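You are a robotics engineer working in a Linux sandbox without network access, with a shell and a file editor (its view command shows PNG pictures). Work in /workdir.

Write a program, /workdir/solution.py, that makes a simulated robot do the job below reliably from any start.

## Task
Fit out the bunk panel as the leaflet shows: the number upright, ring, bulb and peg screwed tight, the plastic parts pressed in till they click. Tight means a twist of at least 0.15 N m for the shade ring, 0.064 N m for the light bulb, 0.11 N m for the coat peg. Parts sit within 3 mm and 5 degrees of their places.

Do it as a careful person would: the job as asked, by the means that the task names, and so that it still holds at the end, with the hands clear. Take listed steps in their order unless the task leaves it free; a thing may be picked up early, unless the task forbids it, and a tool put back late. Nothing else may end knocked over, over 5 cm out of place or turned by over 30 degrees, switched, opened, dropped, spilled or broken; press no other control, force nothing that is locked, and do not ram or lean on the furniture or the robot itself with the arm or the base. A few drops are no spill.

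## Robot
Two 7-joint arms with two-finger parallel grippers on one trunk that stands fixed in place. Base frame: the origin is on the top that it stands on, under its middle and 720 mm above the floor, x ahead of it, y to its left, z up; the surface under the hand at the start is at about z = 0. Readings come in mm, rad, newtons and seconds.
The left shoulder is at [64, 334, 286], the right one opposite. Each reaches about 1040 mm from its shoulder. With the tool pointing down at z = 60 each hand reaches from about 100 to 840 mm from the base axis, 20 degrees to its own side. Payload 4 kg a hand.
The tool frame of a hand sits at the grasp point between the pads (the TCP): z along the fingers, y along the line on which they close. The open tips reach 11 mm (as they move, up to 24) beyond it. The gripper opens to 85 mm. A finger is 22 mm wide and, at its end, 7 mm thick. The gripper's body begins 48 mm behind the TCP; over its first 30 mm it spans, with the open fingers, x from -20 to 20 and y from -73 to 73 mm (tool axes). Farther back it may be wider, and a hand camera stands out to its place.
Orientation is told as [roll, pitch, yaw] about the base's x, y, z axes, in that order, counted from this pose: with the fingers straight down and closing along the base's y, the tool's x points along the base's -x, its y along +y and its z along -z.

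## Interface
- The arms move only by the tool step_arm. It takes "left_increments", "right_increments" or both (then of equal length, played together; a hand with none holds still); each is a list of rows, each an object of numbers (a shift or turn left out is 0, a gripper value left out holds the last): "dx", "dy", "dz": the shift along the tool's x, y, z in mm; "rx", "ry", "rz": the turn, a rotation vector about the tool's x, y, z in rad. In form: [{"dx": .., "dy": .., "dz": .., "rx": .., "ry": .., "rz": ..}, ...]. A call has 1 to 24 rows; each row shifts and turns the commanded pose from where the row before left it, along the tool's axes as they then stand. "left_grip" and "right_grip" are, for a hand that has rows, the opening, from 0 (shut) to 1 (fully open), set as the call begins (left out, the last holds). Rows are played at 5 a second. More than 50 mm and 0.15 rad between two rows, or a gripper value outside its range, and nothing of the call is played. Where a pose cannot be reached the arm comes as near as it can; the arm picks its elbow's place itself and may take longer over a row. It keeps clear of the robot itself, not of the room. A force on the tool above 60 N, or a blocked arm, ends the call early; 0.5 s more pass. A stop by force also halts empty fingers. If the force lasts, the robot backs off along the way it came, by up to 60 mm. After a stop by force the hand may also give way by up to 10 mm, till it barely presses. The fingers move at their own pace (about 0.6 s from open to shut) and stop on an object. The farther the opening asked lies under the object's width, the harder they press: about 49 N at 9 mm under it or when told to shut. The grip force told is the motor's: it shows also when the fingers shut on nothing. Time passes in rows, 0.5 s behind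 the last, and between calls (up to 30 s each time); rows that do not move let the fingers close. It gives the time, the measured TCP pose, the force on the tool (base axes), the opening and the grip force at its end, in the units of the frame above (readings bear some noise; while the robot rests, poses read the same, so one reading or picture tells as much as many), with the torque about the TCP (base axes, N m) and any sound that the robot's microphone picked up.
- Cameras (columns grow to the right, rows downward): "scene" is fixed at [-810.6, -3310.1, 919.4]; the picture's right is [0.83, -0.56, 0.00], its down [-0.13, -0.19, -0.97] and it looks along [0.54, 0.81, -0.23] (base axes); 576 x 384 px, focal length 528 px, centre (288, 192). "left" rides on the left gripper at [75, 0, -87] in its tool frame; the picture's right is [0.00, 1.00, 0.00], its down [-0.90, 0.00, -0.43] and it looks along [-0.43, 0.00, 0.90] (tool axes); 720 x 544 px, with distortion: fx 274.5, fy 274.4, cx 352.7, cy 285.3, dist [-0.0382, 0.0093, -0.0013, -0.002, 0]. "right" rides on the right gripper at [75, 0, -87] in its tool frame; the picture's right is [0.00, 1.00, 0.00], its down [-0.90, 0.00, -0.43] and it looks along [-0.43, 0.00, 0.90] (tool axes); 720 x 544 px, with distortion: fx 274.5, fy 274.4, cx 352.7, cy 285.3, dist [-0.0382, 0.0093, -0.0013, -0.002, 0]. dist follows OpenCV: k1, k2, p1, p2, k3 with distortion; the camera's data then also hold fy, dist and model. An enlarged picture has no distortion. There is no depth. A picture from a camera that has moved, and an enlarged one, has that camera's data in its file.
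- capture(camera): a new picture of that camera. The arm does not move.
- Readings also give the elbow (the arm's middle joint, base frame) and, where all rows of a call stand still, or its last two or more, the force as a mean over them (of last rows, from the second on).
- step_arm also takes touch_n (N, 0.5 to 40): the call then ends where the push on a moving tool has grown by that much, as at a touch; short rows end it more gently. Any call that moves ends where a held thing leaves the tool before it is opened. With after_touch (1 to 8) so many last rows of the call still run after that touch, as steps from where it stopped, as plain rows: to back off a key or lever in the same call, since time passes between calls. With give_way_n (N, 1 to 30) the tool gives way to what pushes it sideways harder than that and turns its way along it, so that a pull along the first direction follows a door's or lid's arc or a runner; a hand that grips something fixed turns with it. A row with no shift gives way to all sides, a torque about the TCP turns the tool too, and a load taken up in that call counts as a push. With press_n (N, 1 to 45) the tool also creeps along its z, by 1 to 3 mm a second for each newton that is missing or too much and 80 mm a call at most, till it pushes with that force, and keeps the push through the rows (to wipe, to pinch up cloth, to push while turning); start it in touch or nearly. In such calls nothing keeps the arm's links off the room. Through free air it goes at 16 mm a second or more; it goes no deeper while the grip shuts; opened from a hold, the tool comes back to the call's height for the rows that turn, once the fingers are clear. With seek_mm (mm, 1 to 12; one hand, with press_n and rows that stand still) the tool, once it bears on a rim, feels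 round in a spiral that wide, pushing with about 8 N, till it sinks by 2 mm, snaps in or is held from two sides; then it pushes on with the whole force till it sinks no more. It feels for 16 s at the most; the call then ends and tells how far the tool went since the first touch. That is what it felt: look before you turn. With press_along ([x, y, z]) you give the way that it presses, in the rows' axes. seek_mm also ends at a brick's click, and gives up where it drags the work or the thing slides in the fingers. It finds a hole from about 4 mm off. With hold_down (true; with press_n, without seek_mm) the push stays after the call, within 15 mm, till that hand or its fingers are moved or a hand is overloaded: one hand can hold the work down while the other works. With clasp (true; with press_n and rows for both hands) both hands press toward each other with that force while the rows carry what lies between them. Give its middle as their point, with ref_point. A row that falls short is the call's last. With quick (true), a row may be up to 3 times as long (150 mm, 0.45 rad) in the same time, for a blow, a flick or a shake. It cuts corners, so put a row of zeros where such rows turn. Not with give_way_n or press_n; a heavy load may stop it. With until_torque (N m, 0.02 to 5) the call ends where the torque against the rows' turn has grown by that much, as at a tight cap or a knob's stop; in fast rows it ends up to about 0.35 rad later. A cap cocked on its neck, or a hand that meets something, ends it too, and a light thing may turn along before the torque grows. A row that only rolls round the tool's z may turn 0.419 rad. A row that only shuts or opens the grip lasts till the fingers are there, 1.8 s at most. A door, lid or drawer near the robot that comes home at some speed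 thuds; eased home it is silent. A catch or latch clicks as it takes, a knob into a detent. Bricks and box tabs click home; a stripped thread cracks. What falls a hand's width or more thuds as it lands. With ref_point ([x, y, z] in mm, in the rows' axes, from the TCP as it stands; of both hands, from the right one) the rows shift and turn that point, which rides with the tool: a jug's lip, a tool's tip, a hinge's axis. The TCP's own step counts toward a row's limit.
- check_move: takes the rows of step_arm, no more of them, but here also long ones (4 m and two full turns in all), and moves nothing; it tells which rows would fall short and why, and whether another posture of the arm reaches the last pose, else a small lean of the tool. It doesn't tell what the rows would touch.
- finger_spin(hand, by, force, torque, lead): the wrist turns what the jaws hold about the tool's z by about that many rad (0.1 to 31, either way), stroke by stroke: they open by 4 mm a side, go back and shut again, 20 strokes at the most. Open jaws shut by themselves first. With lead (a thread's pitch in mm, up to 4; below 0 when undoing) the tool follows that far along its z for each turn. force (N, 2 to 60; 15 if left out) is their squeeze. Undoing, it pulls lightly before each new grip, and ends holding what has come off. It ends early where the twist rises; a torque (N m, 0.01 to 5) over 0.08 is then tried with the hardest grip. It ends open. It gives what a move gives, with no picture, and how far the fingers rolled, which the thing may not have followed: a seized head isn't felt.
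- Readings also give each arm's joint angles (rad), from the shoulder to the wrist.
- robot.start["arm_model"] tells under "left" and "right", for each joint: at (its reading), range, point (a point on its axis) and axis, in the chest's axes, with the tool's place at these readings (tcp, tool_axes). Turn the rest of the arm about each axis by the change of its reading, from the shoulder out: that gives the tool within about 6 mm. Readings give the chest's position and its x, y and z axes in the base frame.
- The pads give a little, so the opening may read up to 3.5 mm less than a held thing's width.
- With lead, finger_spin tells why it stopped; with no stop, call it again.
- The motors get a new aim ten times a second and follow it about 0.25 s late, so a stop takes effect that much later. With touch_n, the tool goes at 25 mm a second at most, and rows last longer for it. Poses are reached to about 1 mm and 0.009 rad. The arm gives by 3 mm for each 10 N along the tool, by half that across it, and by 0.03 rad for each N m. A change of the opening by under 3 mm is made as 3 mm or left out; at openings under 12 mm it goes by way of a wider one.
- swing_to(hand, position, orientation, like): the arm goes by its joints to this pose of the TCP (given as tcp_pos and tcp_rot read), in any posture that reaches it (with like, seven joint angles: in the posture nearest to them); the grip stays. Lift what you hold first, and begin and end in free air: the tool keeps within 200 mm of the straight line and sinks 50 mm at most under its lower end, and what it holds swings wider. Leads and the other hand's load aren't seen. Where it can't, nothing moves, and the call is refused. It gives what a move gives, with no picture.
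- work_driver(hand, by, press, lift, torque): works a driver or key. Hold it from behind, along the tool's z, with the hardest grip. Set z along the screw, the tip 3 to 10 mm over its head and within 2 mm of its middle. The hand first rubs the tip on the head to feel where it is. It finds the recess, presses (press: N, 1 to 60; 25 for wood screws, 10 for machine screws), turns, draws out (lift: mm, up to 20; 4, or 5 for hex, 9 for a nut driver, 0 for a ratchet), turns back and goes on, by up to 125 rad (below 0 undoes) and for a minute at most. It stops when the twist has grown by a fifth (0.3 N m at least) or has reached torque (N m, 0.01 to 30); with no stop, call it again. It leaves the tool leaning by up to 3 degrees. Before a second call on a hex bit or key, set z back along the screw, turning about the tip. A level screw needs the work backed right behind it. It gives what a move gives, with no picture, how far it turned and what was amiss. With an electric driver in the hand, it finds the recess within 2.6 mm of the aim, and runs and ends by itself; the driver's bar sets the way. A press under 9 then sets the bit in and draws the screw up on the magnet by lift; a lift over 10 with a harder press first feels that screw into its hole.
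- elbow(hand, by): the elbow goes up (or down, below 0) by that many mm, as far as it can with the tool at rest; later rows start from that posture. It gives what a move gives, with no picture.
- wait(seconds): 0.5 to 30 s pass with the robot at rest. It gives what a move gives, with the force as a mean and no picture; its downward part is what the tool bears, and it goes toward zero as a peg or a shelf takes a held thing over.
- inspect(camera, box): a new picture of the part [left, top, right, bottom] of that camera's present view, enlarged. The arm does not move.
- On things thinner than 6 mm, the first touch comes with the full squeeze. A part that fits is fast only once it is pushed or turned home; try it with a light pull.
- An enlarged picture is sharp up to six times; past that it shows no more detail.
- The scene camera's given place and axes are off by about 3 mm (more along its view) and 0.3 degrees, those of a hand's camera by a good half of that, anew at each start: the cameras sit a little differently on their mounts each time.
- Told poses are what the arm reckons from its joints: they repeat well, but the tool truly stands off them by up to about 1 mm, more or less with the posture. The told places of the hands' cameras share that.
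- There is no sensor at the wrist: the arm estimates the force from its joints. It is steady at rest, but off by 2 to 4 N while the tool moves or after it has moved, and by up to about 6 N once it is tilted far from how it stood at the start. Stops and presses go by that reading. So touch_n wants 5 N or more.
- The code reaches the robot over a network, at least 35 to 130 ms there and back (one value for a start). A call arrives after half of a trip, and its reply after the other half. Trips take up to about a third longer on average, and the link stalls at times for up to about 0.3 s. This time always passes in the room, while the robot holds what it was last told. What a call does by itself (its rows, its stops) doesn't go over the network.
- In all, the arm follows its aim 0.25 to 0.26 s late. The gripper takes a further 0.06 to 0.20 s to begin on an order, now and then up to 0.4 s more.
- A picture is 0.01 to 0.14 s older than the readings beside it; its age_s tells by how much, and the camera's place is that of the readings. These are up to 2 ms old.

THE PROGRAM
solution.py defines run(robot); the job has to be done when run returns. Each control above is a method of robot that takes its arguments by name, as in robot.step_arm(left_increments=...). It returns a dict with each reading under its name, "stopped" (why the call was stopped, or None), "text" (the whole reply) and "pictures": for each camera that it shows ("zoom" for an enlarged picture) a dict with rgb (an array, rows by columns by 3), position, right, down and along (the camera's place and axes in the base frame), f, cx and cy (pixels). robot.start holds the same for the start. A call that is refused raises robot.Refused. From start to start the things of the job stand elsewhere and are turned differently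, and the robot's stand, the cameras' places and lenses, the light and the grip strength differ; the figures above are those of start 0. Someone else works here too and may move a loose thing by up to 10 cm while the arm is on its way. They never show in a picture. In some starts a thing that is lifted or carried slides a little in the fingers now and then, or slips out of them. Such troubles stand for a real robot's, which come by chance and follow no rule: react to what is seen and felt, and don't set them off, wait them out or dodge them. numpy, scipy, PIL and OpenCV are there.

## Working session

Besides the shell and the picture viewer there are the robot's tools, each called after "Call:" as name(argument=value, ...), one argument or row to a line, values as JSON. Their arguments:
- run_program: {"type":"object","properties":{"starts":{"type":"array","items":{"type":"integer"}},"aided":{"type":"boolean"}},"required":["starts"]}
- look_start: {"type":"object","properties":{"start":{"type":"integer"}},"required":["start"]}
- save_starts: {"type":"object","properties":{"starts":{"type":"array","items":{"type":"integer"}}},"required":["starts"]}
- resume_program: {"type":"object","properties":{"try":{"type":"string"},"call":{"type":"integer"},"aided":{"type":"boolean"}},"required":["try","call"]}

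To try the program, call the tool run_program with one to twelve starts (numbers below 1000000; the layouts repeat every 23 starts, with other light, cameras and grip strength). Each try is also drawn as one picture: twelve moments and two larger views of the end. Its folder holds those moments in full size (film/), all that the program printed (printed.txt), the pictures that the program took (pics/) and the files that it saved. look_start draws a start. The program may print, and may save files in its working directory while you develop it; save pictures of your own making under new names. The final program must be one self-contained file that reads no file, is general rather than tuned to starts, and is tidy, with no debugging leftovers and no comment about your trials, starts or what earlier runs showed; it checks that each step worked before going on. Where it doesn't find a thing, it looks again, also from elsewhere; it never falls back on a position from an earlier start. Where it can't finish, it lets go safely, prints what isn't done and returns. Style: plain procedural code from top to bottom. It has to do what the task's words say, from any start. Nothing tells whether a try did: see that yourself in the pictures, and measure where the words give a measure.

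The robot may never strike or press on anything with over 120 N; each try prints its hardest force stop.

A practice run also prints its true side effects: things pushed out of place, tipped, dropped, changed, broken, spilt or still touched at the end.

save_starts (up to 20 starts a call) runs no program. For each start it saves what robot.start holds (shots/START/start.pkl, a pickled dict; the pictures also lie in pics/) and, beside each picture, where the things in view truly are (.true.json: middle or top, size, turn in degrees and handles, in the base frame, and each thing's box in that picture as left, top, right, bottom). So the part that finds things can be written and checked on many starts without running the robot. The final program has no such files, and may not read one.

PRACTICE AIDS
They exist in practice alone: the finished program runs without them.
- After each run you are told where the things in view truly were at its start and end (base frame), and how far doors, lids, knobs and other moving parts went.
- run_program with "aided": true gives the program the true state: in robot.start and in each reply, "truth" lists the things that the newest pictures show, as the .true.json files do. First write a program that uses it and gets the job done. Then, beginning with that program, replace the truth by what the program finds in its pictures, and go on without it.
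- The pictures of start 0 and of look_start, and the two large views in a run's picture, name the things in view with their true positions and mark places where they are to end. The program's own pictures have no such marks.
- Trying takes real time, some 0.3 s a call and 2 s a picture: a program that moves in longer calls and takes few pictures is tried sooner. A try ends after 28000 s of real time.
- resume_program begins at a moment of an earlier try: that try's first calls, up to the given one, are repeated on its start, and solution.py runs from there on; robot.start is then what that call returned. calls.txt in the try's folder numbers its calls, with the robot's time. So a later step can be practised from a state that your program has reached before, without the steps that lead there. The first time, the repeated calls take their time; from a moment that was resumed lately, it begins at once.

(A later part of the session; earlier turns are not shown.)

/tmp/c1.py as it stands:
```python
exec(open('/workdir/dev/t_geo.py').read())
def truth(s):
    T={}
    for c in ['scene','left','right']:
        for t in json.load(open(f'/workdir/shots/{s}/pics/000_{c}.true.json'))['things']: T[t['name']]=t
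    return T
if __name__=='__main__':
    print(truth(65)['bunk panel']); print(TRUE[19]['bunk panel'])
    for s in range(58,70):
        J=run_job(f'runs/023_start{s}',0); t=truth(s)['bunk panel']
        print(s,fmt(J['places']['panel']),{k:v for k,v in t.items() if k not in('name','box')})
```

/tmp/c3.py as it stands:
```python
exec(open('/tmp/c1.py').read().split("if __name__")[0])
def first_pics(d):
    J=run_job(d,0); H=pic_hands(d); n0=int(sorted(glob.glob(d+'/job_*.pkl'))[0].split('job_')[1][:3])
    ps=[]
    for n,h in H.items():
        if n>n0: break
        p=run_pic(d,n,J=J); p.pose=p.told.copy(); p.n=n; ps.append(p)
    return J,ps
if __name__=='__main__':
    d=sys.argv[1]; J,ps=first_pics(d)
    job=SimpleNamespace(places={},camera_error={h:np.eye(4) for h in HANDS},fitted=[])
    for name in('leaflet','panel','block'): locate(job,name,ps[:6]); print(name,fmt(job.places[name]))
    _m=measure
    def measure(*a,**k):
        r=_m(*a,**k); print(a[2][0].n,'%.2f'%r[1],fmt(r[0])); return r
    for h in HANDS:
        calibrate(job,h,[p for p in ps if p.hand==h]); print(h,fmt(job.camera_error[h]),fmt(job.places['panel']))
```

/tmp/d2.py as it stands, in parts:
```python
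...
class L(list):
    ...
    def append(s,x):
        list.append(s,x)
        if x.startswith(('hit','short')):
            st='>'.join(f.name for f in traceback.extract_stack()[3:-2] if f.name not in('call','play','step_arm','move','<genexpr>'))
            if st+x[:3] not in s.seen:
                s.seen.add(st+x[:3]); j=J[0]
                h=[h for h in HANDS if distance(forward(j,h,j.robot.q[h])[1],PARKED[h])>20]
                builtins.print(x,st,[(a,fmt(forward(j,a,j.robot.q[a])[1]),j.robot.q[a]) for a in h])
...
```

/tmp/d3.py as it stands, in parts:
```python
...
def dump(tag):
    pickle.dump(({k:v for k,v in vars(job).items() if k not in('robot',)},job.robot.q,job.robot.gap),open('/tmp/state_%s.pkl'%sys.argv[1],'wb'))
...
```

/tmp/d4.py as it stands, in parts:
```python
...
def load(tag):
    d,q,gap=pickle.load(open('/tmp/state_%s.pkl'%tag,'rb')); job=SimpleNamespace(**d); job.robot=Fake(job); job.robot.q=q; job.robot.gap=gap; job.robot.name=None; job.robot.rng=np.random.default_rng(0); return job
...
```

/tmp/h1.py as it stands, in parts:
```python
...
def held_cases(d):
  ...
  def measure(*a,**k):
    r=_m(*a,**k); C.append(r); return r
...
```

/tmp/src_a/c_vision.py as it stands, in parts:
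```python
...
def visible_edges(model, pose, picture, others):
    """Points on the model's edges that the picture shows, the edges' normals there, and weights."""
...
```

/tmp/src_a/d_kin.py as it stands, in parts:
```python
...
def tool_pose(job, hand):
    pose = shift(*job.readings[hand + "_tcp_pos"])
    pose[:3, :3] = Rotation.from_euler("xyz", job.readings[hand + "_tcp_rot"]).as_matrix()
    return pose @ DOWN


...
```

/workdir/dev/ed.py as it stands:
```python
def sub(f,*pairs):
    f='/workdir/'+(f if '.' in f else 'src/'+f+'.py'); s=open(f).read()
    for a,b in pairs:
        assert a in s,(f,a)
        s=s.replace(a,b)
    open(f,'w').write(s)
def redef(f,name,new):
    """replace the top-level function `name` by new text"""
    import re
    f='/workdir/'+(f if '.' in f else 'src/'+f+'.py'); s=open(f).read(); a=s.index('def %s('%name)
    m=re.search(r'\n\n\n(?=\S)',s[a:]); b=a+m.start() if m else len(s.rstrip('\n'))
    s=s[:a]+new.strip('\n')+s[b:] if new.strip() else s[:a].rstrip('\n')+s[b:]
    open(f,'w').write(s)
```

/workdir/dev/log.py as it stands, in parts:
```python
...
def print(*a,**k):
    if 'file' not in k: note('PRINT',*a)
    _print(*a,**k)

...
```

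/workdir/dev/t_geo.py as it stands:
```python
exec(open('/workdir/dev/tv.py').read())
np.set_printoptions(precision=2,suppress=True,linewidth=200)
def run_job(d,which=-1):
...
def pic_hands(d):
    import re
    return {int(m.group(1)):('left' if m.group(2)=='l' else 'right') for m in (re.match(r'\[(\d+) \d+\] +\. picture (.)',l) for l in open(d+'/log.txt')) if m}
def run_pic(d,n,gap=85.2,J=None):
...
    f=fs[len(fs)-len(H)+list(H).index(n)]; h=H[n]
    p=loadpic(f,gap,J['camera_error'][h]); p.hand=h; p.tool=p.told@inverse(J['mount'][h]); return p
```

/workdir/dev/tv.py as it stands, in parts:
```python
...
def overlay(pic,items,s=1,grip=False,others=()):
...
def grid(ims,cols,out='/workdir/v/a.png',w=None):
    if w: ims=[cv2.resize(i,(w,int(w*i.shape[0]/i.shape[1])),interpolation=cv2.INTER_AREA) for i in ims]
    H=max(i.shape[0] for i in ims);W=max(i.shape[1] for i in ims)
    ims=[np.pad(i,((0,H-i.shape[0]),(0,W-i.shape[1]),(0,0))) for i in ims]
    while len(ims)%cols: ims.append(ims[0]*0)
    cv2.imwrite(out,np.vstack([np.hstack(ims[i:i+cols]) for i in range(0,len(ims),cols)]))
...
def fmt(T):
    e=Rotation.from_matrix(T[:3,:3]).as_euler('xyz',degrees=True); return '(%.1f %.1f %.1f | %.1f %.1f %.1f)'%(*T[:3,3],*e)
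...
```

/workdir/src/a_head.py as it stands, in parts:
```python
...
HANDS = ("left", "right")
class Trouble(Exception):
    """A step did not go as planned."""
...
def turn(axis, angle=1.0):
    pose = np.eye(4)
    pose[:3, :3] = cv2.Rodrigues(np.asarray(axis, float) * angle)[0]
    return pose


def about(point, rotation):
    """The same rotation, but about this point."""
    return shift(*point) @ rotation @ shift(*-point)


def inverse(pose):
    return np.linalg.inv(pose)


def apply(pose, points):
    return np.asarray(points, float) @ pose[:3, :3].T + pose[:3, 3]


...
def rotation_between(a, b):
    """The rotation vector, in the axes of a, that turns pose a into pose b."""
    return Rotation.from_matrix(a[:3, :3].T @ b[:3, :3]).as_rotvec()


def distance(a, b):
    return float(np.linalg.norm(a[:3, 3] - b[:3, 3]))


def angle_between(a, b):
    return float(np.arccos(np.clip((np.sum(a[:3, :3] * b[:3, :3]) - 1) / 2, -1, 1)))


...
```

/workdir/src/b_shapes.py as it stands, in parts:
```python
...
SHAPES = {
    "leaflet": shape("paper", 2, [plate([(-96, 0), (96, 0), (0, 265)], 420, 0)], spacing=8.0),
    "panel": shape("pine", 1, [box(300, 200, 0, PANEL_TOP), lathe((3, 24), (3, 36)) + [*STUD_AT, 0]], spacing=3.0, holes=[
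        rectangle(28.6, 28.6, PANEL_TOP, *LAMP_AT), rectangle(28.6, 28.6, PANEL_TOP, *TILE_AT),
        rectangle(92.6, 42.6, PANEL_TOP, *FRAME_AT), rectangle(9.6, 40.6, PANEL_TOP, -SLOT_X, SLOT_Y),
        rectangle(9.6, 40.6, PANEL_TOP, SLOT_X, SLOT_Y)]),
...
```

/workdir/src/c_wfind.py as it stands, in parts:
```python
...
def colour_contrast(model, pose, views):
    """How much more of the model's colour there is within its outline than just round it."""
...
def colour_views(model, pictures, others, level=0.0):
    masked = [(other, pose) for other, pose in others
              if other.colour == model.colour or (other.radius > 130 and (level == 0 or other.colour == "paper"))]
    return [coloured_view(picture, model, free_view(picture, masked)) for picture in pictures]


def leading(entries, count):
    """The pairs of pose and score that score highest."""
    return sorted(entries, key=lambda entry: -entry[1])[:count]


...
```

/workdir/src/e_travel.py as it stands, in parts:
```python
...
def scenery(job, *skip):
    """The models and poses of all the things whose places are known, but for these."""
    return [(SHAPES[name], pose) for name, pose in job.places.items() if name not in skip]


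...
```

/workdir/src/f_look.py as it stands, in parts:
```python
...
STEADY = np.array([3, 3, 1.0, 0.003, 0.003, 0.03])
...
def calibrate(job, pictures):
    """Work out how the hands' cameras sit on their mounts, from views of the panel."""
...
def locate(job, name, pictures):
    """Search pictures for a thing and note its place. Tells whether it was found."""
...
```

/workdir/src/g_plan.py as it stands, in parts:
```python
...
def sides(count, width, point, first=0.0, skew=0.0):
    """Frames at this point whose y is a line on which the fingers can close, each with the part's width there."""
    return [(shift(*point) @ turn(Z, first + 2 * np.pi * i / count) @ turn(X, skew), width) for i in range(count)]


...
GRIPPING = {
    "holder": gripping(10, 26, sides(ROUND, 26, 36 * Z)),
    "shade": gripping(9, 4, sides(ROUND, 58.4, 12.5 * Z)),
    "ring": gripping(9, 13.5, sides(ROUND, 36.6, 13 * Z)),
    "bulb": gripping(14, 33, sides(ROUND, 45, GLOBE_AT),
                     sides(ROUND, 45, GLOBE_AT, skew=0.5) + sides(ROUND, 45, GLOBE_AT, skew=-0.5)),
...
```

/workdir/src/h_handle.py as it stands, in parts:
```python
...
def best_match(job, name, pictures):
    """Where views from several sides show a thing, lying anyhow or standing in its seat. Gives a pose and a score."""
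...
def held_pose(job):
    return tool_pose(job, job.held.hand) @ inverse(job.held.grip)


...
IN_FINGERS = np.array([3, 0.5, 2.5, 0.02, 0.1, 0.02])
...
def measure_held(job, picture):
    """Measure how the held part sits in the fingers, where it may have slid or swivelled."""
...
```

```bash
cd /workdir; cat src/i_fit.py; cat /tmp/h1.py
```

```text
# ---------------------------------------------------------------- fitting

CLICKING = ("holder", "frame", *MODULES, "cover", "tile")
CATCH_HEIGHT = 4.0


def press_home(job, hand, most):
    """Press harder and harder, up to this force or till there is a click, and ease off again."""
    force = 0
    while force < most and job.at_work not in job.fast:
        force += 15
        press(job, hand, force)
    if force == 45 and job.at_work not in job.fast:
        move(job, hand, shift(z=-3) @ tool_pose(job, hand), pace=1)
    for easier in (30, 18, 9, 3):
        if easier < force:
            press(job, hand, easier, 4)


def press_on_top(job, hand, name):
    """Press a part with the finger tips, unless it has clicked already."""
    for _ in range(2):
        if name in job.fast:
            return
        pose, gap, job.at_work = job.places[name], 40 if name == "cover" else 0, name
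        point = apply(pose, [BAY_PITCH / 2 * (name == "frame"), 0, SHAPES[name].corners[:, 2].max()])
        tools = [shift(*point) @ turn(Z, heading_of(pose) + yaw) @ DOWN @ shift(z=-tip_reach(gap))
                 for yaw in np.arange(0, 2 * np.pi, np.pi if name in ("frame", "cover") else np.pi / 6)]
        tool = min(tools, key=lambda tool: angle_between(tool, tool_pose(job, hand))
                   + min(awkwardness(job, hand, shift(z=3) @ tool, (gap,), name), 99))
        set_fingers(job, hand, gap)
        travel(job, hand, shift(z=14) @ tool)
        move(job, hand, shift(z=-12) @ tool, pace=3, touch_n=7)
        press_home(job, hand, 45)
        go(job, hand, shift(z=APPROACH) @ tool, pace=15)
    if name not in job.fast:
        raise Trouble(f"the {name} did not click")


def screw(job, goal):
    """Let the held part stand on its thread, take it squarely and turn it till it is tight.

    If it binds early or doesn't get tight, it is undone again.
    """
    name, hand, width = job.held.name, job.held.hand, job.held.width
    thread, rolled, stopped = THREADS[name], 0.0, ""
    job.places[name], job.held = shift(z=thread.start) @ goal, None
    set_fingers(job, hand, width + 9)
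    side = shift(*job.places[name][:3, 3]) @ turn(Z, heading_of(tool_pose(job, hand) @ DOWN))
    go(job, hand, grip_pose(side, 0, -GRIPPING[name].tips, width), pace=4)
    for _ in range(4):
        if not stopped:
            reply = call(job, "finger_spin", hand=hand, by=20.0, force=20.0, torque=thread.twist, lead=thread.pitch)
            rolled, stopped = rolled + abs(reply.get("fingers rolled", 0)), reply["stopped"] or ""
    if "twist" in stopped and rolled > 3 * np.pi:
        job.fast.add(name)
    elif "nothing" not in stopped:
        call(job, "finger_spin", hand=hand, by=-min(rolled + 6, 31), force=40.0, lead=-thread.pitch)
    set_fingers(job, hand, width + 12)
    back_off(job, hand)
    if name not in job.fast:
        raise Trouble(f"the {name} did not screw on")


def meets_catch(job, goal):
    """Whether the held module, brought down to where a catch would stop it, bears on one."""
    if height_over(job, goal) < CATCH_HEIGHT + 1:
        return False
    press(job, job.held.hand, 10)
    press(job, job.held.hand, 3, 4)
    return height_over(job, goal) > 2


def reject_frame(job):
    """Put the held module back, and note that the frame has to be taken out and turned round."""
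    job.places["frame"] = job.places["frame"] @ turn(Z, np.pi)
    job.read.add("frame")
    job.fast.discard("frame")
    job.fitted.remove("frame")
    lift(job, 12)
    set_down(job, None, job.held.origin)


def check_seated(job, name, hand):
    """Make sure from a picture that a part sits in its place, and note it as fitted."""
    picture = take_picture(job, hand, apply(job.places[name], SHAPES[name].corners), 45)
    measure_base(job, "panel", take_picture(job, hand), 4.0)
    measure_base(job, "panel", picture, 0.7)
    goal = min((job.places["panel"] @ seat for seat in seats_for(job, name)),
               key=lambda seat: angle_between(seat, job.places[name]))
    pose, agreement = measure(SHAPES[name], shift(z=2) @ goal, [picture], np.array([1, 1, 3, 0.03, 0.03, 0.03]),
                              scenery(job, name))
    if name not in job.fast and (agreement < 0.5 or distance(pose, goal) > 4 or tilt(pose) > 0.09):
        raise Trouble(f"the {name} does not sit in its place")
    note_fitted(job, name, goal)


def note_fitted(job, name, pose):
    job.places[name] = job.places["panel"] @ SEATS[name][0] if name == "frame" else pose
    job.fitted.append(name)


def seat_part(job, seat):
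    """Put the held part in its seat and make it fast.

    The frame looks the same both ways round, but a module meets a catch only in its own bay. So the frame is
    left loose till the first module has shown that it lies the right way round.
    """
    name, hand = job.held.name, job.held.hand
    height = {"frame": 0, MODULES[0]: CATCH_HEIGHT}.get(name, -4)
    goal = bring_down(job, "panel", [seat, *seats_for(job, name)], height)
    if name in THREADS:
        screw(job, goal)
    elif name == "frame":
        let_go(job, 9)
    elif name == MODULES[0]:
        if not meets_catch(job, goal):
            return reject_frame(job)
        let_go(job, 9)
        press_on_top(job, hand, "frame")
        press_on_top(job, hand, name)
    elif name in CLICKING:
        press_home(job, hand, 30)
        let_go(job, 9)
        press_on_top(job, hand, name)
    else:
        press_home(job, hand, 15)
        if height_over(job, goal) > 3:
            press_home(job, hand, 30)
        let_go(job, 9)
    check_seated(job, name, hand)


def free_hand(job):
    """Put back what is held, or note where it was lost, and leave the hand clear."""
    held = job.held
    if holding(job) and held.name not in job.fast:
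        try:
            lift(job, 12)
            return set_down(job, None, held.origin)
        except Trouble as trouble:
            print(f"The {held.name} is let down where it is: {trouble}.")
    if job.held is not None:
        if holding(job):
            lower(job, held_pose(job)[2, 3] + 50)
        let_go(job, 12)


def recover(job, name):
    """After a trouble, empty the hand and see where things are."""
    if job.held is not None:
        job.doubted.add(job.held.name)
        free_hand(job)
    for thing in [thing for thing in SHAPES if thing in job.doubted | {name} and thing not in job.fast]:
        job.doubted.discard(thing)
        find_again(job, thing)


def fit(job, name):
    """Take a part and bring it a step nearer to being fitted."""
    if name in job.fast:
        return note_fitted(job, name, job.places["panel"] @ SEATS[name][0])
    plan = approach(job, name)
    take(job, name, plan)
    if plan.base == "panel":
        seat_part(job, plan.seat)
    else:
        set_down(job, plan.base, plan.seat)


def fit_all(job):
    """Fit the parts in the leaflet's order. Stops at one that won't go on."""
    goes, troubled = dict.fromkeys(SEATS, 0), False
    while len(job.fitted) < len(SEATS):
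        name = next(name for name in SEATS if name not in job.fitted)
        goes[name] += 1
        if goes[name] > 14:
            return
        try:
            if troubled:
                recover(job, name)
            troubled, job.setbacks = False, min(max(0, goes[name] - 3), 4)
            fit(job, name)
        except (Trouble, job.robot.Refused) as trouble:
            print(f"Trying again: {trouble}.")
            troubled = True


def finish(job):
    """Let go, take the hands clear and tell what is left to do."""
    try:
        if job.held is not None:
            free_hand(job)
        for hand in HANDS:
            travel(job, hand, PARKED[hand])
    except (Trouble, job.robot.Refused) as trouble:
        print(f"The arms are not parked: {trouble}.")
    left = [name for name in SEATS if name not in job.fitted or name == "frame" and name not in job.fast]
    print("Not fitted: " + ", ".join(left) + "." if left else "All parts are fitted.")


def begin(robot):
    job = SimpleNamespace(
        robot=robot, readings=dict(robot.start), arms=robot.start["arm_model"],
        chest=np.array(robot.start["chest position"]), random=np.random.default_rng(0),
        camera_error={hand: np.eye(4) for hand in HANDS},
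        lenses={hand: lens_of(robot.start["pictures"][hand]) for hand in HANDS},
        eyes=[],  # where the pictures were taken from
        places={},  # the pose of each thing that isn't in a hand
        spots=[],  # bare spots on the table
        read=set(),  # parts whose hidden way round is known
        doubted=set(),  # things that may not be at their places
        fitted=[],  # parts that sit in their seats
        fast=set(),  # parts that have clicked or are screwed tight
        held=None, at_work=None, setbacks=0)
    job.parked = {hand: arm_spheres(job, hand, pose, hand_spheres(85)[-7:], posture(job, hand, pose))
                  for hand, pose in PARKED.items()}
    job.mount = {hand: inverse(tool_pose(job, hand)) @ camera_pose(robot.start["pictures"][hand]) for hand in HANDS}
    return job


def run(robot):
    job = begin(robot)
    try:
        first_look(job)
        fit_all(job)
    except (Trouble, robot.Refused) as trouble:
        print(f"Stopped: {trouble}.")
    finish(job)
exec(open('/workdir/dev/t_geo.py').read())
import re
def parse(t):
    v=[float(x) for x in t.replace('|',' ').split()]; T=shift(*v[:3]); T[:3,:3]=Rotation.from_euler('xyz',v[3:],degrees=True).as_matrix(); return T
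def held_cases(d):
    J=None; last=None; first=False
    for l in open(d+'/log.txt'):
        m=re.match(r'\[(\d+) \d+\] ===== (.*)',l)
        if m: J=pickle.load(open(d+'/job_%03d_%s.pkl'%(int(m.group(1)),m.group(2).replace(' ','_')),'rb')); name=m.group(2); first=True
        m=re.search(r'gap (\S+) \S+ +part\(([^)]*)\)',l)
        if m: last=m
        m=re.match(r'\[(\d+) \d+\] measure_held',l)
        if m and first:
            first=False; n=int(m.group(1)); p=run_pic(d,n,float(last.group(1)),J)
            job=SimpleNamespace(**J); job.places=dict(J['places']); job.places.pop(name,None)
            pose=J['places']['panel']@parse(last.group(2))
            job.held=SimpleNamespace(name=name,hand=p.hand,grip=inverse(pose)@p.tool,width=float(last.group(1)))
            yield n,name,job,p,pose
if __name__=='__main__':
  _m=measure
  def measure(*a,**k):
    r=_m(*a,**k); C.append(r); return r
  cnt=0
  for d in sys.argv[1:]:
    for n,name,job,p,pose in held_cases(d):
        tool_pose=lambda job,hand:p.tool
        C=[]; cnt+=1
        try: measure_held(job,p)
        except Trouble as e: print(d[5:],n,e,[round(c[1],2) for c in C]); continue
        new=held_pose(job); old=max((C[0],C[4]),key=lambda c:c[1])
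        if distance(new,old[0])>0.8 or angle_between(new,old[0])>0.025:
            print(d[5:],n,name,'old %.2f'%old[1],fmt(inverse(pose)@old[0]),'new',fmt(inverse(pose)@new),[round(c[1],2) for c in C],[i for i,c in enumerate(C) if distance(c[0],new)<1e-6],flush=True)
            cv2.imwrite('/tmp/hh_%s_%d.png'%(d[-2:],n),overlay(p,[(SHAPES[name],new)]))
  print(cnt)
```

```bash
cd /workdir; grep -n -A14 "^def measure_held" /tmp/src_a/h_handle.py; cat dev/t_geo.py | head -70; cat dev/log.py
```

```text
191:def measure_held(job, picture):
192-    """Measure how the held part sits in the fingers."""
193-    held, tool = job.held, tool_pose(job, job.held.hand)
194-    pose, agreement = max((measure(SHAPES[held.name], held_pose(job), [picture], IN_FINGERS * share, scenery(job),
195-                                   axes=tool, reach=7.0 * share) for share in (0.4, 1.0)), key=lambda entry: entry[1])
196-    if agreement < 0.3:
197-        raise Trouble(f"the {held.name} was not seen in the fingers")
198-    held.grip = inverse(pose) @ tool
199-
200-
201-def assembly(job):
202-    """A model of the panel with the parts that are fitted."""
203-    parts = [(SHAPES[name], inverse(job.places["panel"]) @ job.places[name]) for name in ("panel", *job.fitted)]
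204-    edges = [model.edges @ pose[:3, :3].T + np.outer([1, 0, 0, 0], pose[:3, 3]) for model, pose in parts]
205-    return SimpleNamespace(edges=np.vstack(edges), middle=SHAPES["panel"].middle,
exec(open('/workdir/dev/tv.py').read())
np.set_printoptions(precision=2,suppress=True,linewidth=200)
def run_job(d,which=-1):
    return pickle.load(open(sorted(glob.glob(d+'/job_*.pkl'),key=lambda f:int(f.split('job_')[1].split('_')[0]))[which],'rb'))
def pic_hands(d):
    import re
    return {int(m.group(1)):('left' if m.group(2)=='l' else 'right') for m in (re.match(r'\[(\d+) \d+\] +\. picture (.)',l) for l in open(d+'/log.txt')) if m}
def run_pic(d,n,gap=85.2,J=None):
    H=pic_hands(d); J=J or run_job(d,0); fs=sorted(glob.glob(d+'/pics/*_zoom.png'),key=lambda f:int(f.split('/')[-1].split('_')[0]))
    f=fs[len(fs)-len(H)+list(H).index(n)]; h=H[n]
    p=loadpic(f,gap,J['camera_error'][h]); p.hand=h; p.tool=p.told@inverse(J['mount'][h]); return p


# ================= development only
import warnings; warnings.simplefilter("ignore")
import time as _time, traceback as _tb, pickle as _pickle, os as _os
_LOG=open('log.txt','w'); _N=[0]; _K=[0]; _T=[0.0]
def note(*a):
    print('[%d %.0f]'%(_N[0],_T[0]),*a,file=_LOG,flush=True)
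def _fmt(T):
    if T is None: return 'None'
    e=Rotation.from_matrix(T[:3,:3]).as_euler('xyz',degrees=True); return '(%.1f %.1f %.1f | %.1f %.1f %.1f)'%(*T[:3,3],*e)
_call=call
def call(job,control,**k):
    _N[0]+=1
    hand=k.get('hand') or ('left' if 'left_increments' in k else 'right')
    opts={a:(round(b,3) if isinstance(b,float) else b) for a,b in k.items() if not a.endswith('increments') and a not in('hand','position','orientation','like','press_along')}
    try: r=_call(job,control,**k)
    except Exception as e:
        note('  REFUSED',control,opts,e); raise
    _T[0]=r['time']
    extra={a:b for a,b in r.items() if not a.startswith(('left','right','chest','head')) and a not in('text','time','pictures','stopped','truth') and b}
    rel=''
    if job.held is not None and 'panel' in job.places: rel=' part'+_fmt(inverse(job.places['panel'])@held_pose(job))
    quiet=control=='swing_to' or not opts
    note('    .' if quiet and not r['stopped'] and not extra else '   ',control,hand[0],len(k.get(hand+'_increments',[])),opts,'->',r[hand+'_tcp_pos'],'F',r[hand+'_wrist_force'],'M',r[hand+'_torque'],'gap',r[hand+'_finger_gap'],r[hand+'_grip_force'],rel,(r['stopped'] or '')[:100].replace('the force on the tool changed by as much as was asked','touch').split(';')[0],{a:b for a,b in extra.items() if not a.startswith('stopped')} or '')
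    if control=='finger_spin' or 'seek_mm' in k or 'sound' in r['text'] or 'click' in r['text']:
        note('      TEXT',' | '.join(l for l in r['text'].split('\n') if not l.startswith(('left_','right_','chest','time'))))
    return r
_take_picture=take_picture
def take_picture(job,hand,*a,**k):
    _N[0]+=1; p=_take_picture(job,hand,*a,**k); p.n=_N[0]; note('    . picture',hand[0],'f %.0f'%p.f); return p
def _overlay(tag,pic,items,others=()):
    im=np.ascontiguousarray(pic.rgb[:,:,::-1].astype(np.uint8))
    for m,T in items:
        P,n,w=visible_edges(m,T,pic,[o for o in others if o[0] is not m or distance(o[1],T)>1])
        for p,ww in zip(project(pic,apply(T,P)),w):
            cv2.circle(im,tuple((p*8).round().astype(int).tolist()),5,(255,0,255) if ww==1 else (0,255,255),-1,cv2.LINE_AA,3)
    cv2.imwrite('o%03d_%s.jpg'%(pic.n,tag.replace(' ','_')),im,[1,88])
_measure=measure; _LAST=[0]
def measure(*a,**k):
    r=_measure(*a,**k); _LAST[0]=max(_LAST[0],r[1]); return r
def _traced(name,after=None,before=None):
    f=globals()[name]
    def g(job,*a,**k):
        t=_time.process_time(); _LAST[0]=0
        b=before(job,*a) if before else None
        try: r=f(job,*a,**k)
        except Trouble as e:
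            note(name,'TROUBLE',e); raise
        if after: note(name,after(job,r,b,*a),'cpu %.1f'%(_time.process_time()-t))
        return r
    globals()[name]=g
def _plan(job,r,b,name,pose):
    if r is None: return name+' None'
    g=base_pose(job,r.base)@r.seat
    return '%s %s cost %.1f open %.0f lean %.0f/%.0f base %s from %s to %s'%(name,r.hand,r.cost,r.opening,np.degrees(lean_of(pose@r.grip)),np.degrees(lean_of(g@r.grip)),r.base,_fmt(pose),_fmt(g))
for _f in ('take','line_up','set_down','seat_part','recover','travel'): _traced(_f,None)
_traced('look_from_aside',lambda job,r,b,name:'%s %s %s'%(name,name in job.read,_fmt(job.places[name])))
_pf=plan_fitting
_traced('plan_staging',_plan)
def _seen(job,r,b,name,pic):
    _overlay('seen_'+name,pic,[(SHAPES[name],job.places[name])],scenery(job,name))
    return '%s %s agree %.2f %s -> %s'%(name,r,_LAST[0],_fmt(b),_fmt(job.places[name]))
_traced('seen_again',_seen,lambda job,name,pic:job.places[name])
def _held(job,r,b,pic):
    _overlay('held_'+job.held.name,pic,[(SHAPES[job.held.name],held_pose(job))],scenery(job))
    return '%s agree %.2f change in tool %s'%(job.held.name,_LAST[0],_fmt(shift(*(inverse(job.held.grip)-inverse(b))[:3,3])@turn(Z,0)@_rot(inverse(job.held.grip)@b)))
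def _rot(T):
    T=T.copy(); T[:3,3]=0; return T
_traced('measure_held',_held,lambda job,pic:job.held.grip)
def _base(job,r,b,base,pic,slack):
    h=[(SHAPES[job.held.name],held_pose(job))] if job.held else []
    _overlay('base_'+(job.held.name if h else ''),pic,h+[(assembly(job) if base=='panel' else SHAPES[base],job.places[base])],h+scenery(job,base,*(job.fitted if base=='panel' else [])))
    return '%s agree %.2f change %s'%(base,_LAST[0],_fmt(inverse(b)@job.places[base]))
_traced('measure_base',_base,lambda job,base,pic,slack:job.places[base])
_traced('approach',lambda job,r,b,name:_plan(job,r,b,name,job.places[name]))
_traced('find_again',lambda job,r,b,name:name+_fmt(job.places[name]))
_traced('first_look',lambda job,r,b:'\n'+'\n'.join('   %s %s'%(k,_fmt(v)) for k,v in job.places.items())+'\n'+str({h:_fmt(e) for h,e in job.camera_error.items()})+' missing %s'%[k for k in SHAPES if k not in job.places])
def _save(job,tag):
    d={k:v for k,v in vars(job).items() if k not in('robot','readings')}
    _pickle.dump(d,open('job_%03d_%s.pkl'%(_N[0],tag.replace(' ','_')),'wb'))
_fit=fit
def fit(job,name):
    note('=====',name); _save(job,name); return _fit(job,name)
_run=run
def run(robot):
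    try: _run(robot)
    except Exception: note(_tb.format_exc()); print(_tb.format_exc().strip().split('\n')[-1])
def _lw(job,r,b,hand,goal,spheres,margin):
    if r is None: return 'None'
    return '%d poses z %s'%(len(r),' '.join('%.0f'%p[2,3] for p in r[::max(1,len(r)//8)]))
_traced('low_way',_lw)
_POSE=[None]
_measure2=measure
def measure(*a,**k):
    r=_measure2(*a,**k); _POSE[0]=(r,a); return r
_check_seated=check_seated
def check_seated(job,name,hand):
    try: return _check_seated(job,name,hand)
    finally:
        (pose,ag),a=_POSE[0]
        if a[0] is SHAPES[name]:
            note('seated',name,'%.2f'%ag,_fmt(inverse(shift(z=-2)@a[1])@pose)); _overlay('seated_'+name,a[2][0],[(SHAPES[name],pose)],scenery(job,name))
_print=print
def print(*a,**k):
    if 'file' not in k: note('PRINT',*a)
    _print(*a,**k)

_search,_sis,_RES=search,search_in_space,{}
def search(*a,**k):
    r=_search(*a,**k); _RES['table']=r; return r
def search_in_space(*a,**k):
    r=_sis(*a,**k); _RES['space']=r; return r
def _bm(job,r,b,name,pics):
    _save(job,'match_'+name)
    if r[0] is not None:
        for p in pics[-3:]: _overlay('match_'+name,p,[(SHAPES[name],r[0])],scenery(job,name))
    return '%s %s '%(name,[p.n for p in pics])+' '.join('%s %.2f %s'%(k,v[1],_fmt(v[0])) for k,v in _RES.items())
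_traced('best_match',_bm,lambda job,name,pics:_RES.clear())
```

```bash
cd /workdir; export OMP_NUM_THREADS=1; cat > /tmp/h2.py <<'E'
src=open('/tmp/h1.py').read().split("if __name__")[0]; exec(src)
out=[]
for d in sys.argv[2:]:
    for n,name,job,p,pose in held_cases(d):
        model,tool,others=SHAPES[name],p.tool,scenery(job)
        pads=apply(pose,GRIPPING[name].sides[0][0][:3,3]); C=[]
        for sw,sh in [(0,0.4),(0,1.0)]+[(0.2*i,1.0) for i in (-3,-2,-1,1,2,3)]:
            g=about(pads,turn(tool[:3,1],sw))@pose
            q,a=measure(model,g,[p],IN_FINGERS*sh,others,axes=tool,reach=7.0*sh)
            C.append((q,a,visible_edges(model,q,p,others)[2].sum()))
        out.append((d,n,name,pose,tool,C))
pickle.dump(out,open(sys.argv[1],'wb'))
E
(python3 /tmp/h2.py /tmp/ha.pkl runs/023_start5? runs/023_start6[0-3] & python3 /tmp/h2.py /tmp/hb.pkl runs/023_start6[4-9] ; wait) 2>&1 | tail
cat > /tmp/h3.py <<'E'
exec(open('/workdir/dev/t_geo.py').read())
O=pickle.load(open('/tmp/ha.pkl','rb'))+pickle.load(open('/tmp/hb.pkl','rb'))
print(len(O))
import collections
by=collections.defaultdict(list)
for d,n,name,pose,tool,C in O: by[name].append(max(C[0][1],C[1][1]))
for k,v in by.items(): print(k,np.round(np.sort(v)[:8],2),'med %.2f'%np.median(v))
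for d,n,name,pose,tool,C in O:
    o=max(C[:2],key=lambda c:c[1]); s=max(C[2:],key=lambda c:c[1])
    if o[1]<0.6 or (s[1]>o[1]+0.05) or name=='bulb':
        print(d[-2:],n,name,' '.join('%.2f/%d/%.0f'%(c[1],c[2],np.degrees(rotation_between(tool,inverse(c[0]@inverse(pose))@tool)[1])) for c in C))
E
python3 /tmp/h3.py
```

```text
298
holder [0.17 0.69 0.69 0.7  0.73 0.77 0.77 0.77] med 0.77
shade [0.79 0.81 0.83 0.83 0.83 0.84 0.85 0.86] med 0.86
ring [0.83 0.86 0.86 0.89 0.9  0.9  0.91 0.91] med 0.91
bulb [0.43 0.59 0.74 0.75 0.79 0.79 0.8  0.8 ] med 0.85
frame [0.79 0.81 0.81 0.81 0.81 0.83 0.84 0.84] med 0.86
orange module [0.6  0.76 0.77 0.77 0.78 0.87 0.88 0.89] med 0.93
blue module [0.66 0.67 0.68 0.68 0.69 0.69 0.72 0.73] med 0.85
black module [0.72 0.75 0.76 0.77 0.77 0.78 0.8  0.81] med 0.86
cover [0.6  0.65 0.66 0.66 0.68 0.69 0.71 0.71] med 0.72
peg [0.29 0.77 0.8  0.82 0.82 0.85 0.85 0.86] med 0.88
tile [0.68 0.77 0.82 0.83 0.84 0.84 0.84 0.86] med 0.85
left bracket [0.83 0.87 0.87 0.89 0.9  0.9  0.9  0.9 ] med 0.90
right bracket [0.89 0.89 0.89 0.89 0.9  0.9  0.91 0.91] med 0.91
ledge [0.83 0.86 0.88 0.89 0.9  0.9  0.9  0.9 ] med 0.90
58 149 bulb 0.86/89/0 0.86/87/0 0.48/81/25 0.72/87/7 0.72/88/6 0.73/88/-4 0.54/85/-11 0.47/84/-36
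58 164 bulb 0.85/56/1 0.86/56/1 0.88/27/33 0.84/28/26 0.83/39/9 0.66/78/-9 0.57/81/-17 0.57/81/-32
59 130 bulb 0.84/60/1 0.85/59/1 0.89/30/35 0.87/29/25 0.88/33/14 0.71/79/-9 0.64/82/-16 0.66/83/-29
60 158 bulb 0.75/33/1 0.75/33/0 0.53/82/27 0.59/59/17 0.76/41/9 0.79/32/-11 0.77/28/-22 0.79/31/-35
60 175 bulb 0.85/60/1 0.85/61/1 0.87/29/34 0.89/32/25 0.86/44/10 0.73/81/-15 0.73/81/-15 0.67/82/-29
60 242 orange module 0.28/79/-1 0.60/97/5 0.44/102/36 0.53/94/17 0.52/95/11 0.48/86/-7 0.41/121/-28 0.45/112/-42
61 54 holder 0.17/117/3 0.16/103/8 0.20/104/40 0.16/121/23 0.19/120/22 0.17/105/-10 0.16/134/-24 0.17/166/-37
61 167 bulb 0.83/30/1 0.91/32/1 0.89/36/37 0.92/34/22 0.92/30/10 0.94/36/-10 0.89/40/-21 0.68/65/-31
61 182 bulb 0.60/53/1 0.91/45/6 0.89/27/35 0.94/27/24 0.90/31/12 0.65/70/-5 0.64/79/-28 0.65/79/-29
62 178 bulb 0.75/83/0 0.80/84/0 0.79/30/36 0.68/59/15 0.74/82/1 0.62/78/-12 0.62/78/-12 0.37/85/-41
62 196 bulb 0.79/60/1 0.79/60/1 0.80/27/34 0.80/28/20 0.82/30/14 0.55/79/-16 0.55/79/-17 0.53/83/-30
63 141 bulb 0.80/82/0 0.79/82/0 0.83/31/36 0.68/66/13 0.73/82/1 0.60/80/-11 0.61/80/-11 0.46/85/-44
63 157 bulb 0.57/53/2 0.88/56/1 0.86/27/35 0.88/28/25 0.89/31/12 0.68/80/-13 0.67/80/-13 0.59/80/-29
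64 148 bulb 0.85/29/-0 0.87/32/-2 0.88/35/34 0.85/31/23 0.87/28/11 0.85/33/-10 0.86/39/-21 0.64/61/-30
64 182 bulb 0.75/85/1 0.80/85/1 0.57/81/30 0.67/89/21 0.70/84/7 0.80/85/1 0.70/86/-21 0.57/93/-35
64 202 bulb 0.82/54/1 0.90/52/1 0.85/24/34 0.91/26/26 0.80/42/6 0.63/78/-15 0.63/78/-15 0.63/76/-29
65 170 bulb 0.42/81/-1 0.59/81/4 0.34/72/31 0.53/84/8 0.60/83/6 0.45/79/-11 0.42/81/-16 0.41/74/-31
65 191 bulb 0.50/50/4 0.74/49/4 0.90/29/34 0.85/29/22 0.89/31/13 0.65/76/-8 0.59/80/-22 0.64/85/-34
65 231 bulb 0.29/90/-1 0.43/94/-3 0.38/71/34 0.54/81/19 0.52/90/15 0.35/94/-18 0.32/92/-17 0.40/90/-31
65 252 bulb 0.68/80/1 0.82/80/-0 0.39/73/22 0.47/77/18 0.71/79/3 0.59/82/-8 0.54/84/-15 0.39/85/-31
65 267 bulb 0.63/51/2 0.87/55/1 0.88/27/34 0.88/31/19 0.85/32/12 0.64/80/-15 0.58/80/-28 0.52/81/-28
65 1550 tile 0.66/94/-5 0.68/92/9 0.81/53/35 0.64/74/21 0.65/75/15 0.47/97/-12 0.62/96/-22 0.41/103/-34
66 171 bulb 0.87/32/0 0.90/32/-0 0.73/61/32 0.89/40/23 0.91/34/12 0.92/30/-9 0.92/34/-22 0.89/42/-36
66 189 bulb 0.67/60/-1 0.79/44/7 0.90/27/35 0.88/30/23 0.87/34/14 0.65/83/-16 0.66/83/-31 0.64/82/-31
67 127 bulb 0.84/85/-1 0.85/85/-1 0.52/76/26 0.68/79/10 0.74/83/7 0.86/85/-1 0.57/82/-20 0.50/72/-31
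67 144 bulb 0.83/56/1 0.84/56/1 0.90/27/34 0.89/26/21 0.83/38/10 0.63/77/-15 0.60/78/-27 0.58/79/-28
67 550 tile 0.87/93/-2 0.88/94/-2 0.96/46/30 0.93/56/28 0.75/69/12 0.72/97/-20 0.72/96/-20 0.47/104/-44
68 126 bulb 0.82/55/1 0.85/56/1 0.89/28/34 0.83/29/24 0.85/31/13 0.67/79/-14 0.62/80/-29 0.63/80/-29
68 400 peg 0.22/72/1 0.29/76/2 0.47/82/28 0.87/77/23 0.87/77/23 0.23/81/-16 0.28/62/-32 0.32/57/-41
69 121 bulb 0.80/81/-0 0.69/82/6 0.66/86/21 0.65/85/16 0.68/81/7 0.78/82/-1 0.52/83/-23 0.57/89/-40
69 138 bulb 0.89/30/-0 0.89/30/-1 0.52/81/32 0.57/73/24 0.92/35/7 0.92/27/-13 0.94/24/-23 0.92/27/-36
69 158 bulb 0.79/61/1 0.80/61/1 0.86/28/34 0.78/29/24 0.84/30/13 0.66/78/-9 0.57/77/-17 0.58/82/-31
```

```bash
cd /workdir; export OMP_NUM_THREADS=1; cat > /tmp/h3.py <<'E'
exec(open('/workdir/dev/t_geo.py').read())
O=pickle.load(open('/tmp/ha.pkl','rb'))+pickle.load(open('/tmp/hb.pkl','rb'))
for d,n,name,pose,tool,C in O:
    o=max(C[:2],key=lambda c:c[1]); 
    s=max(C[:2],key=lambda c:c[1]*c[2])
    if s[1]<0.55: s=max([s]+[c for c in C[2:] if c[1]>s[1]+0.1],key=lambda c:c[1]*c[2])
    if distance(o[0],s[0])>0.6 or angle_between(o[0],s[0])>0.02:
        print(d[-2:],n,name,'old',fmt(inverse(pose)@o[0]),'new',fmt(inverse(pose)@s[0]),' '.join('%.2f/%d'%(c[1],c[2]) for c in C[:2]))
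E
python3 /tmp/h3.py
```

```text
58 653 left bracket old (-0.1 -0.3 -0.5 | -0.0 -0.1 0.5) new (-0.2 -1.6 -2.5 | -1.7 -0.1 0.4) 0.89/98 0.86/111
58 673 right bracket old (-0.1 0.2 -0.5 | 0.1 0.2 0.1) new (-0.2 -1.0 -2.7 | -1.3 0.1 -0.1) 0.89/99 0.88/103
59 317 blue module old (0.2 -0.4 -0.4 | 0.0 -0.0 -0.0) new (2.7 0.1 1.9 | 0.3 -1.7 0.0) 0.90/84 0.82/104
60 616 left bracket old (-0.1 0.1 -0.4 | 0.1 0.1 0.0) new (-0.5 -1.2 -2.4 | -1.4 0.2 -0.5) 0.90/98 0.86/115
62 353 blue module old (1.2 0.6 0.8 | -0.3 -0.1 -0.3) new (1.4 0.2 0.1 | -0.2 2.7 -0.2) 0.92/83 0.94/80
62 377 blue module old (-0.9 0.3 -0.3 | 0.1 -0.2 0.1) new (1.5 -0.2 1.9 | -0.4 -1.8 0.2) 0.77/91 0.73/107
64 223 frame old (0.3 0.8 0.4 | -0.3 -0.2 0.3) new (0.2 1.2 0.2 | 0.8 -0.0 0.1) 0.84/234 0.84/189
64 594 right bracket old (-0.1 0.1 -0.2 | 0.4 -0.1 0.4) new (-0.2 -1.4 -2.3 | -1.6 -0.1 0.3) 0.89/99 0.89/105
65 231 bulb old (-2.2 0.8 0.6 | -0.5 3.0 1.7) new (17.7 -3.6 6.3 | 0.1 -16.6 -9.5) 0.29/90 0.43/94
66 189 bulb old (4.7 -3.9 -0.3 | -5.0 -5.1 0.2) new (-0.6 0.9 -0.8 | 0.4 0.6 0.0) 0.67/60 0.79/44
68 400 peg old (-0.6 0.4 -3.3 | 0.6 -1.6 -0.0) new (13.7 -0.9 -3.4 | -0.6 -23.2 0.2) 0.22/72 0.29/76
```

```bash
cd /workdir; export OMP_NUM_THREADS=1; cat > /tmp/e.py <<'E'
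exec(open('/workdir/dev/ed.py').read())
redef('h_handle','measure_held','''def measure_held(job, picture):
    """Measure how the held part sits in the fingers, where it may have slid or swivelled.

    A fit that turns edges out of sight counts for less.
    """
    held, others = job.held, scenery(job)
    model, tool, expected = SHAPES[held.name], tool_pose(job, held.hand), held_pose(job)
    pads = apply(expected, GRIPPING[held.name].sides[0][0][:3, 3])

    def shown(pose):
        return visible_edges(model, pose, picture, others)[2].sum() + 1

    def fitted(swivel, share):
        guess = about(pads, turn(tool[:3, 1], swivel)) @ expected
        pose, agreement = measure(model, guess, [picture], IN_FINGERS * share, others, axes=tool, reach=7.0 * share)
        return pose, agreement * min(1.0, shown(pose) / shown(expected) + 0.05) - 0.15 * (swivel != 0)

    found = [fitted(0, 0.4), fitted(0, 1.0)]
    if max(score for _, score in found) < 0.55:
        found += [fitted(swivel, 1.0) for swivel in (-0.6, -0.4, -0.2, 0.2, 0.4, 0.6)]
    pose, score = leading(found, 1)[0]
    if score < 0.3:
        raise Trouble(f"the {held.name} was not seen in the fingers")
    held.grip = inverse(pose) @ tool
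''')
E
python3 /tmp/e.py; sed -i 's/old=max((C\[0\],C\[4\])/old=max((C[0],C[1])/' /tmp/h1.py; head -5 dev/tv.py; (python3 /tmp/h1.py runs/023_start5? runs/023_start6[0-3] & python3 /tmp/h1.py runs/023_start6[4-9] ; wait) 2>&1 | tail -20
```

```text
"""offline helpers"""
import sys,json,glob,pickle,os,time
src=''.join(open(f).read() for f in sorted(glob.glob('/workdir/src/*.py')))
exec(src)
MOUNT=np.eye(4); MOUNT[:3]=np.column_stack([[0,1,0],[-0.9026,0,-0.4305],[-0.4305,0,0.9026],[74.8,0,-87.6]])
023_start61 54 the holder was not seen in the fingers [0.17, 0.16, 0.2, 0.16, 0.19, 0.17, 0.16, 0.17]
023_start62 377 blue module old 0.77 (-0.9 0.3 -0.3 | 0.1 -0.2 0.1) new (1.5 -0.2 1.9 | -0.4 -1.8 0.2) [0.77, 0.73] [1]
023_start68 400 peg old 0.29 (-0.6 0.4 -3.3 | 0.6 -1.6 -0.0) new (13.7 -0.9 -3.4 | -0.6 -23.2 0.2) [0.22, 0.29, 0.47, 0.87, 0.87, 0.23, 0.28, 0.32] [3]
144
154
```

```bash
cd /workdir; export OMP_NUM_THREADS=1; cat > /tmp/e.py <<'E'
exec(open('/workdir/dev/ed.py').read())
sub('h_handle',('''    A fit that turns edges out of sight counts for less.
''','''    A globe looks the same at any slant, so a fit of the bulb counts the more, the more of its cap shows.
'''),('''        return visible_edges(model, pose, picture, others)[2].sum() + 1
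''','''        return visible_edges(model, pose, picture, others)[2].sum() + 1 if held.name == "bulb" else 1
'''),('agreement * min(1.0, shown(pose) / shown(expected) + 0.05) -','agreement * min(1.1, shown(pose) / shown(expected)) -'))
E
python3 /tmp/e.py; (python3 /tmp/h1.py runs/023_start5? runs/023_start6[0-3] & python3 /tmp/h1.py runs/023_start6[4-9] ; wait) 2>&1 | tail -20
```

```text
023_start66 189 bulb old 0.79 (4.7 -3.9 -0.3 | -5.0 -5.1 0.2) new (-0.6 0.9 -0.8 | 0.4 0.6 0.0) [0.67, 0.79] [0]
023_start68 400 peg old 0.29 (-0.6 0.4 -3.3 | 0.6 -1.6 -0.0) new (13.7 -0.9 -3.4 | -0.6 -23.2 0.2) [0.22, 0.29, 0.47, 0.87, 0.87, 0.23, 0.28, 0.32] [3]
023_start61 54 the holder was not seen in the fingers [0.17, 0.16, 0.2, 0.16, 0.19, 0.17, 0.16, 0.17]
144
154
```

```bash
cd /workdir; cat /tmp/c4.py; cat dev/tv.py | tail -n +5; python3 dev/lg.py 023_start65 1570 1620 | cut -c1-220 | head -50; ls runs/023_start65/*.pkl | tail -12
```

```text
exec(open('/tmp/c3.py').read().split("if __name__=='__main__':\n    d=")[0])
for d in sys.argv[1:]:
    J,ps=first_pics(d); s=int(d.split('start')[1])
    job=SimpleNamespace(places={},camera_error={h:np.eye(4) for h in HANDS},fitted=[])
    for name in('leaflet','panel','block'): locate(job,name,ps[:6])
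    t=time.process_time(); o=[]
    for _ in range(2): calibrate(job,ps); o.append(dict(job.camera_error))
    t=time.process_time()-t
    res=[]
    for p in ps:
        k=sighting(job,p)
        if k: res.append('%s%.1f'%(p.hand[0],np.linalg.norm((project(p,apply(job.places['panel'],k.points))-k.pixels).mean(axis=0))*np.linalg.norm(p.pose[:3,3]-job.places['panel'][:3,3])/p.f))
    print(s,' '.join(fmt(job.camera_error[h])+'d%.1f/%.1f'%(distance(job.camera_error[h],J['camera_error'][h]),distance(job.camera_error[h],o[0][h])) for h in HANDS),np.round(job.places['panel'][:2,3]-TRUE[s%23]['bunk panel']['centre'][:2],1),' '.join(res),'%.0fs'%t,flush=True)
MOUNT=np.eye(4); MOUNT[:3]=np.column_stack([[0,1,0],[-0.9026,0,-0.4305],[-0.4305,0,0.9026],[74.8,0,-87.6]])
def loadpic(f,gap=85.2,err=np.eye(4)):
    f=f[:-4] if f.endswith('.png') else f
    d=json.load(open(f+'.json')); rgb=cv2.imread(f+'.png')[:,:,::-1].astype(np.float32)
    if 'dist' in d:
        K=np.array([[d['f'],0,d['cx']-.5],[0,d['fy'],d['cy']-.5],[0,0,1]]); rgb=cv2.undistort(rgb,K,np.array(d['dist']))
    told=camera_pose(d)
    return SimpleNamespace(rgb=rgb,f=d['f'],told=told,centre=np.array([d['cx'],d['cy']])-.5,pose=told@err,tool=told@inverse(MOUNT),gripper=gripper_solids(gap),colours=None)
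def overlay(pic,items,s=1,grip=False,others=()):
    im=cv2.resize(pic.rgb[:,:,::-1].astype(np.uint8),None,fx=s,fy=s,interpolation=cv2.INTER_CUBIC)
    for m,T in items:
        P,n,w=visible_edges(m,T,pic,others)
        for p,ww in zip(project(pic,apply(T,P)),w):
            cv2.circle(im,tuple((((p+.5)*s-.5)*8).round().astype(int).tolist()),6,(255,0,255) if ww==1 else (0,255,255),-1,cv2.LINE_AA,3)
    if grip:
        for b in pic.gripper:
            cv2.polylines(im,[cv2.convexHull((project(pic,apply(pic.tool,b.points))*s).astype(np.int32))],True,(0,255,0),1)
    return im
def grid(ims,cols,out='/workdir/v/a.png',w=None):
    if w: ims=[cv2.resize(i,(w,int(w*i.shape[0]/i.shape[1])),interpolation=cv2.INTER_AREA) for i in ims]
    H=max(i.shape[0] for i in ims);W=max(i.shape[1] for i in ims)
    ims=[np.pad(i,((0,H-i.shape[0]),(0,W-i.shape[1]),(0,0))) for i in ims]
    while len(ims)%cols: ims.append(ims[0]*0)
    cv2.imwrite(out,np.vstack([np.hstack(ims[i:i+cols]) for i in range(0,len(ims),cols)]))
def P(x,y,yaw,z=0): return shift(x,y,z)@turn(Z,np.radians(yaw))
def fmt(T):
    e=Rotation.from_matrix(T[:3,:3]).as_euler('xyz',degrees=True); return '(%.1f %.1f %.1f | %.1f %.1f %.1f)'%(*T[:3,3],*e)
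TRUE={}
for s in range(23):
    TRUE[s]={}
    for c in ['scene','left','right']:
        for t in json.load(open(f'/workdir/shots/{s}/pics/000_{c}.true.json'))['things']: TRUE[s][t['name']]=t
NAMES={'panel':'bunk panel','leaflet':'leaflet','block':'slotted block','stand':'bulb stand','holder':'lamp holder','shade':'lamp shade','ring':'shade ring','bulb':'light bulb','frame':'module frame','orange module':'touch switch module','blue module':'wide port module','black module':'slim port module','cover':'cover plate','peg':'coat peg','tile':'bed number tile','ledge':'phone ledge'}
def survey_sets():
    out={}
    for d in sorted(glob.glob('/workdir/runs/00[78]_start*')):
        s=int(d.split('start')[1]); out[s]=sorted(glob.glob(d+'/pics/*_zoom.png'))
    return out
1572   l 6 {press_n: 45} -> [348.4,137,58.9] F [-4.4,0.4,43] gap 0 43.7 {heard: snap}
1580  base panel a0.81 change (-1.1 -0.6 0.4 | -0.1 0.2 0)
1580  base panel a0.84 change (0.4 -0.1 -0.2 | 0.1 -0.2 0)
1580  seated tile 0.91 (-1 -0.1 -0.6 | -0.2 3.1 -0.1)
1580 3118s ===== left bracket
1584  seen_again left bracket False a0.45 (232.4 488.9 3.9 | -0.1 0.1 -90.5)
1591  best_match left bracket [1587,1589,1591] table 0.05 (268.6 500.6 5.5 | -178.3 -90 34.1) space 0.15 (230.6 487.8 3.9 | 0.1 -0.1 -90.6) cpu 5.2
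1609  best_match left bracket [1594,1597,1600,1603,1606,1609] table 0.00 None space 0.46 (232.3 488.2 4 | -0.1 -0.7 -91) cpu 6
1617  best_match left bracket [1611,1614,1617] table 0.01 (333.1 531.8 33.5 | -90.1 -0.1 86.6) space 0.13 (233.2 484.1 -2 | 0.5 0.4 -90.7) cpu 5.2
runs/023_start65/job_752_match_blue_module.pkl
runs/023_start65/job_770_match_blue_module.pkl
runs/023_start65/job_778_blue_module.pkl
runs/023_start65/job_778_match_blue_module.pkl
runs/023_start65/job_832_blue_module.pkl
runs/023_start65/job_832_match_blue_module.pkl
runs/023_start65/job_879_match_blue_module.pkl
runs/023_start65/job_897_match_blue_module.pkl
runs/023_start65/job_905_blue_module.pkl
runs/023_start65/job_905_match_blue_module.pkl
runs/023_start65/job_959_blue_module.pkl
runs/023_start65/job_959_match_blue_module.pkl
```

```bash
cd /workdir; export OMP_NUM_THREADS=1; cat > /tmp/k1.py <<'E'
exec(open('/tmp/c3.py').read().split("if __name__=='__main__':\n    d=")[0])
d='runs/023_start65'
J,ps=first_pics(d)
job=SimpleNamespace(places={},camera_error={h:np.eye(4) for h in HANDS},fitted=[])
for name in('leaflet','panel','block'): locate(job,name,ps[:6])
for _ in range(2): calibrate(job,ps)
J2=pickle.load(open(d+'/job_1591_match_left_bracket.pkl','rb')); J2['camera_error']=job.camera_error
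job=SimpleNamespace(**J2)
ims=[]
for ns in ([1587,1589,1591],[1611,1614,1617]):
    pics=[run_pic(d,n,0 if ns[0]<1590 else 85,J2) for n in ns]
    for name in ('left bracket','ledge'):
        pose,score=best_match(job,name,pics)
        m=SHAPES[name]; o=scenery(job,name)
        q,a=measure(m,job.places[name],pics,STEADY,o)
        print(name,fmt(pose),'%.2f'%score,'known',fmt(q),'a %.2f c %.2f'%(a,colour_contrast(m,q,colour_views(m,pics,o,level=1.0))),fmt(job.places[name]))
    ims+=[overlay(p,[(SHAPES['left bracket'],job.places['left bracket'])]) for p in pics]
grid(ims,3,w=560)
E
python3 /tmp/k1.py
```

```text
left bracket (231.7 483.5 4.8 | -0.1 -0.1 -90.8) 0.16 known (231.8 483.5 4.7 | -0.1 -0.0 -90.8) a 0.63 c 0.29 (232.4 488.9 3.9 | -0.1 0.1 -90.5)
ledge (323.5 412.0 4.2 | 0.9 0.2 -91.0) 0.34 known (323.4 412.1 4.1 | 0.8 0.2 -91.0) a 0.58 c 0.69 (324.6 412.2 3.5 | 0.5 0.2 -91.2)
left bracket (231.8 483.6 3.2 | 0.1 0.3 -90.8) 0.17 known (231.7 483.5 3.5 | -0.1 0.1 -90.9) a 0.60 c 0.33 (232.4 488.9 3.9 | -0.1 0.1 -90.5)
ledge (323.2 411.7 2.8 | -0.2 -0.0 89.1) 0.41 known (323.3 411.7 2.8 | 0.3 0.1 -91.0) a 0.65 c 0.71 (324.6 412.2 3.5 | 0.5 0.2 -91.2)
```

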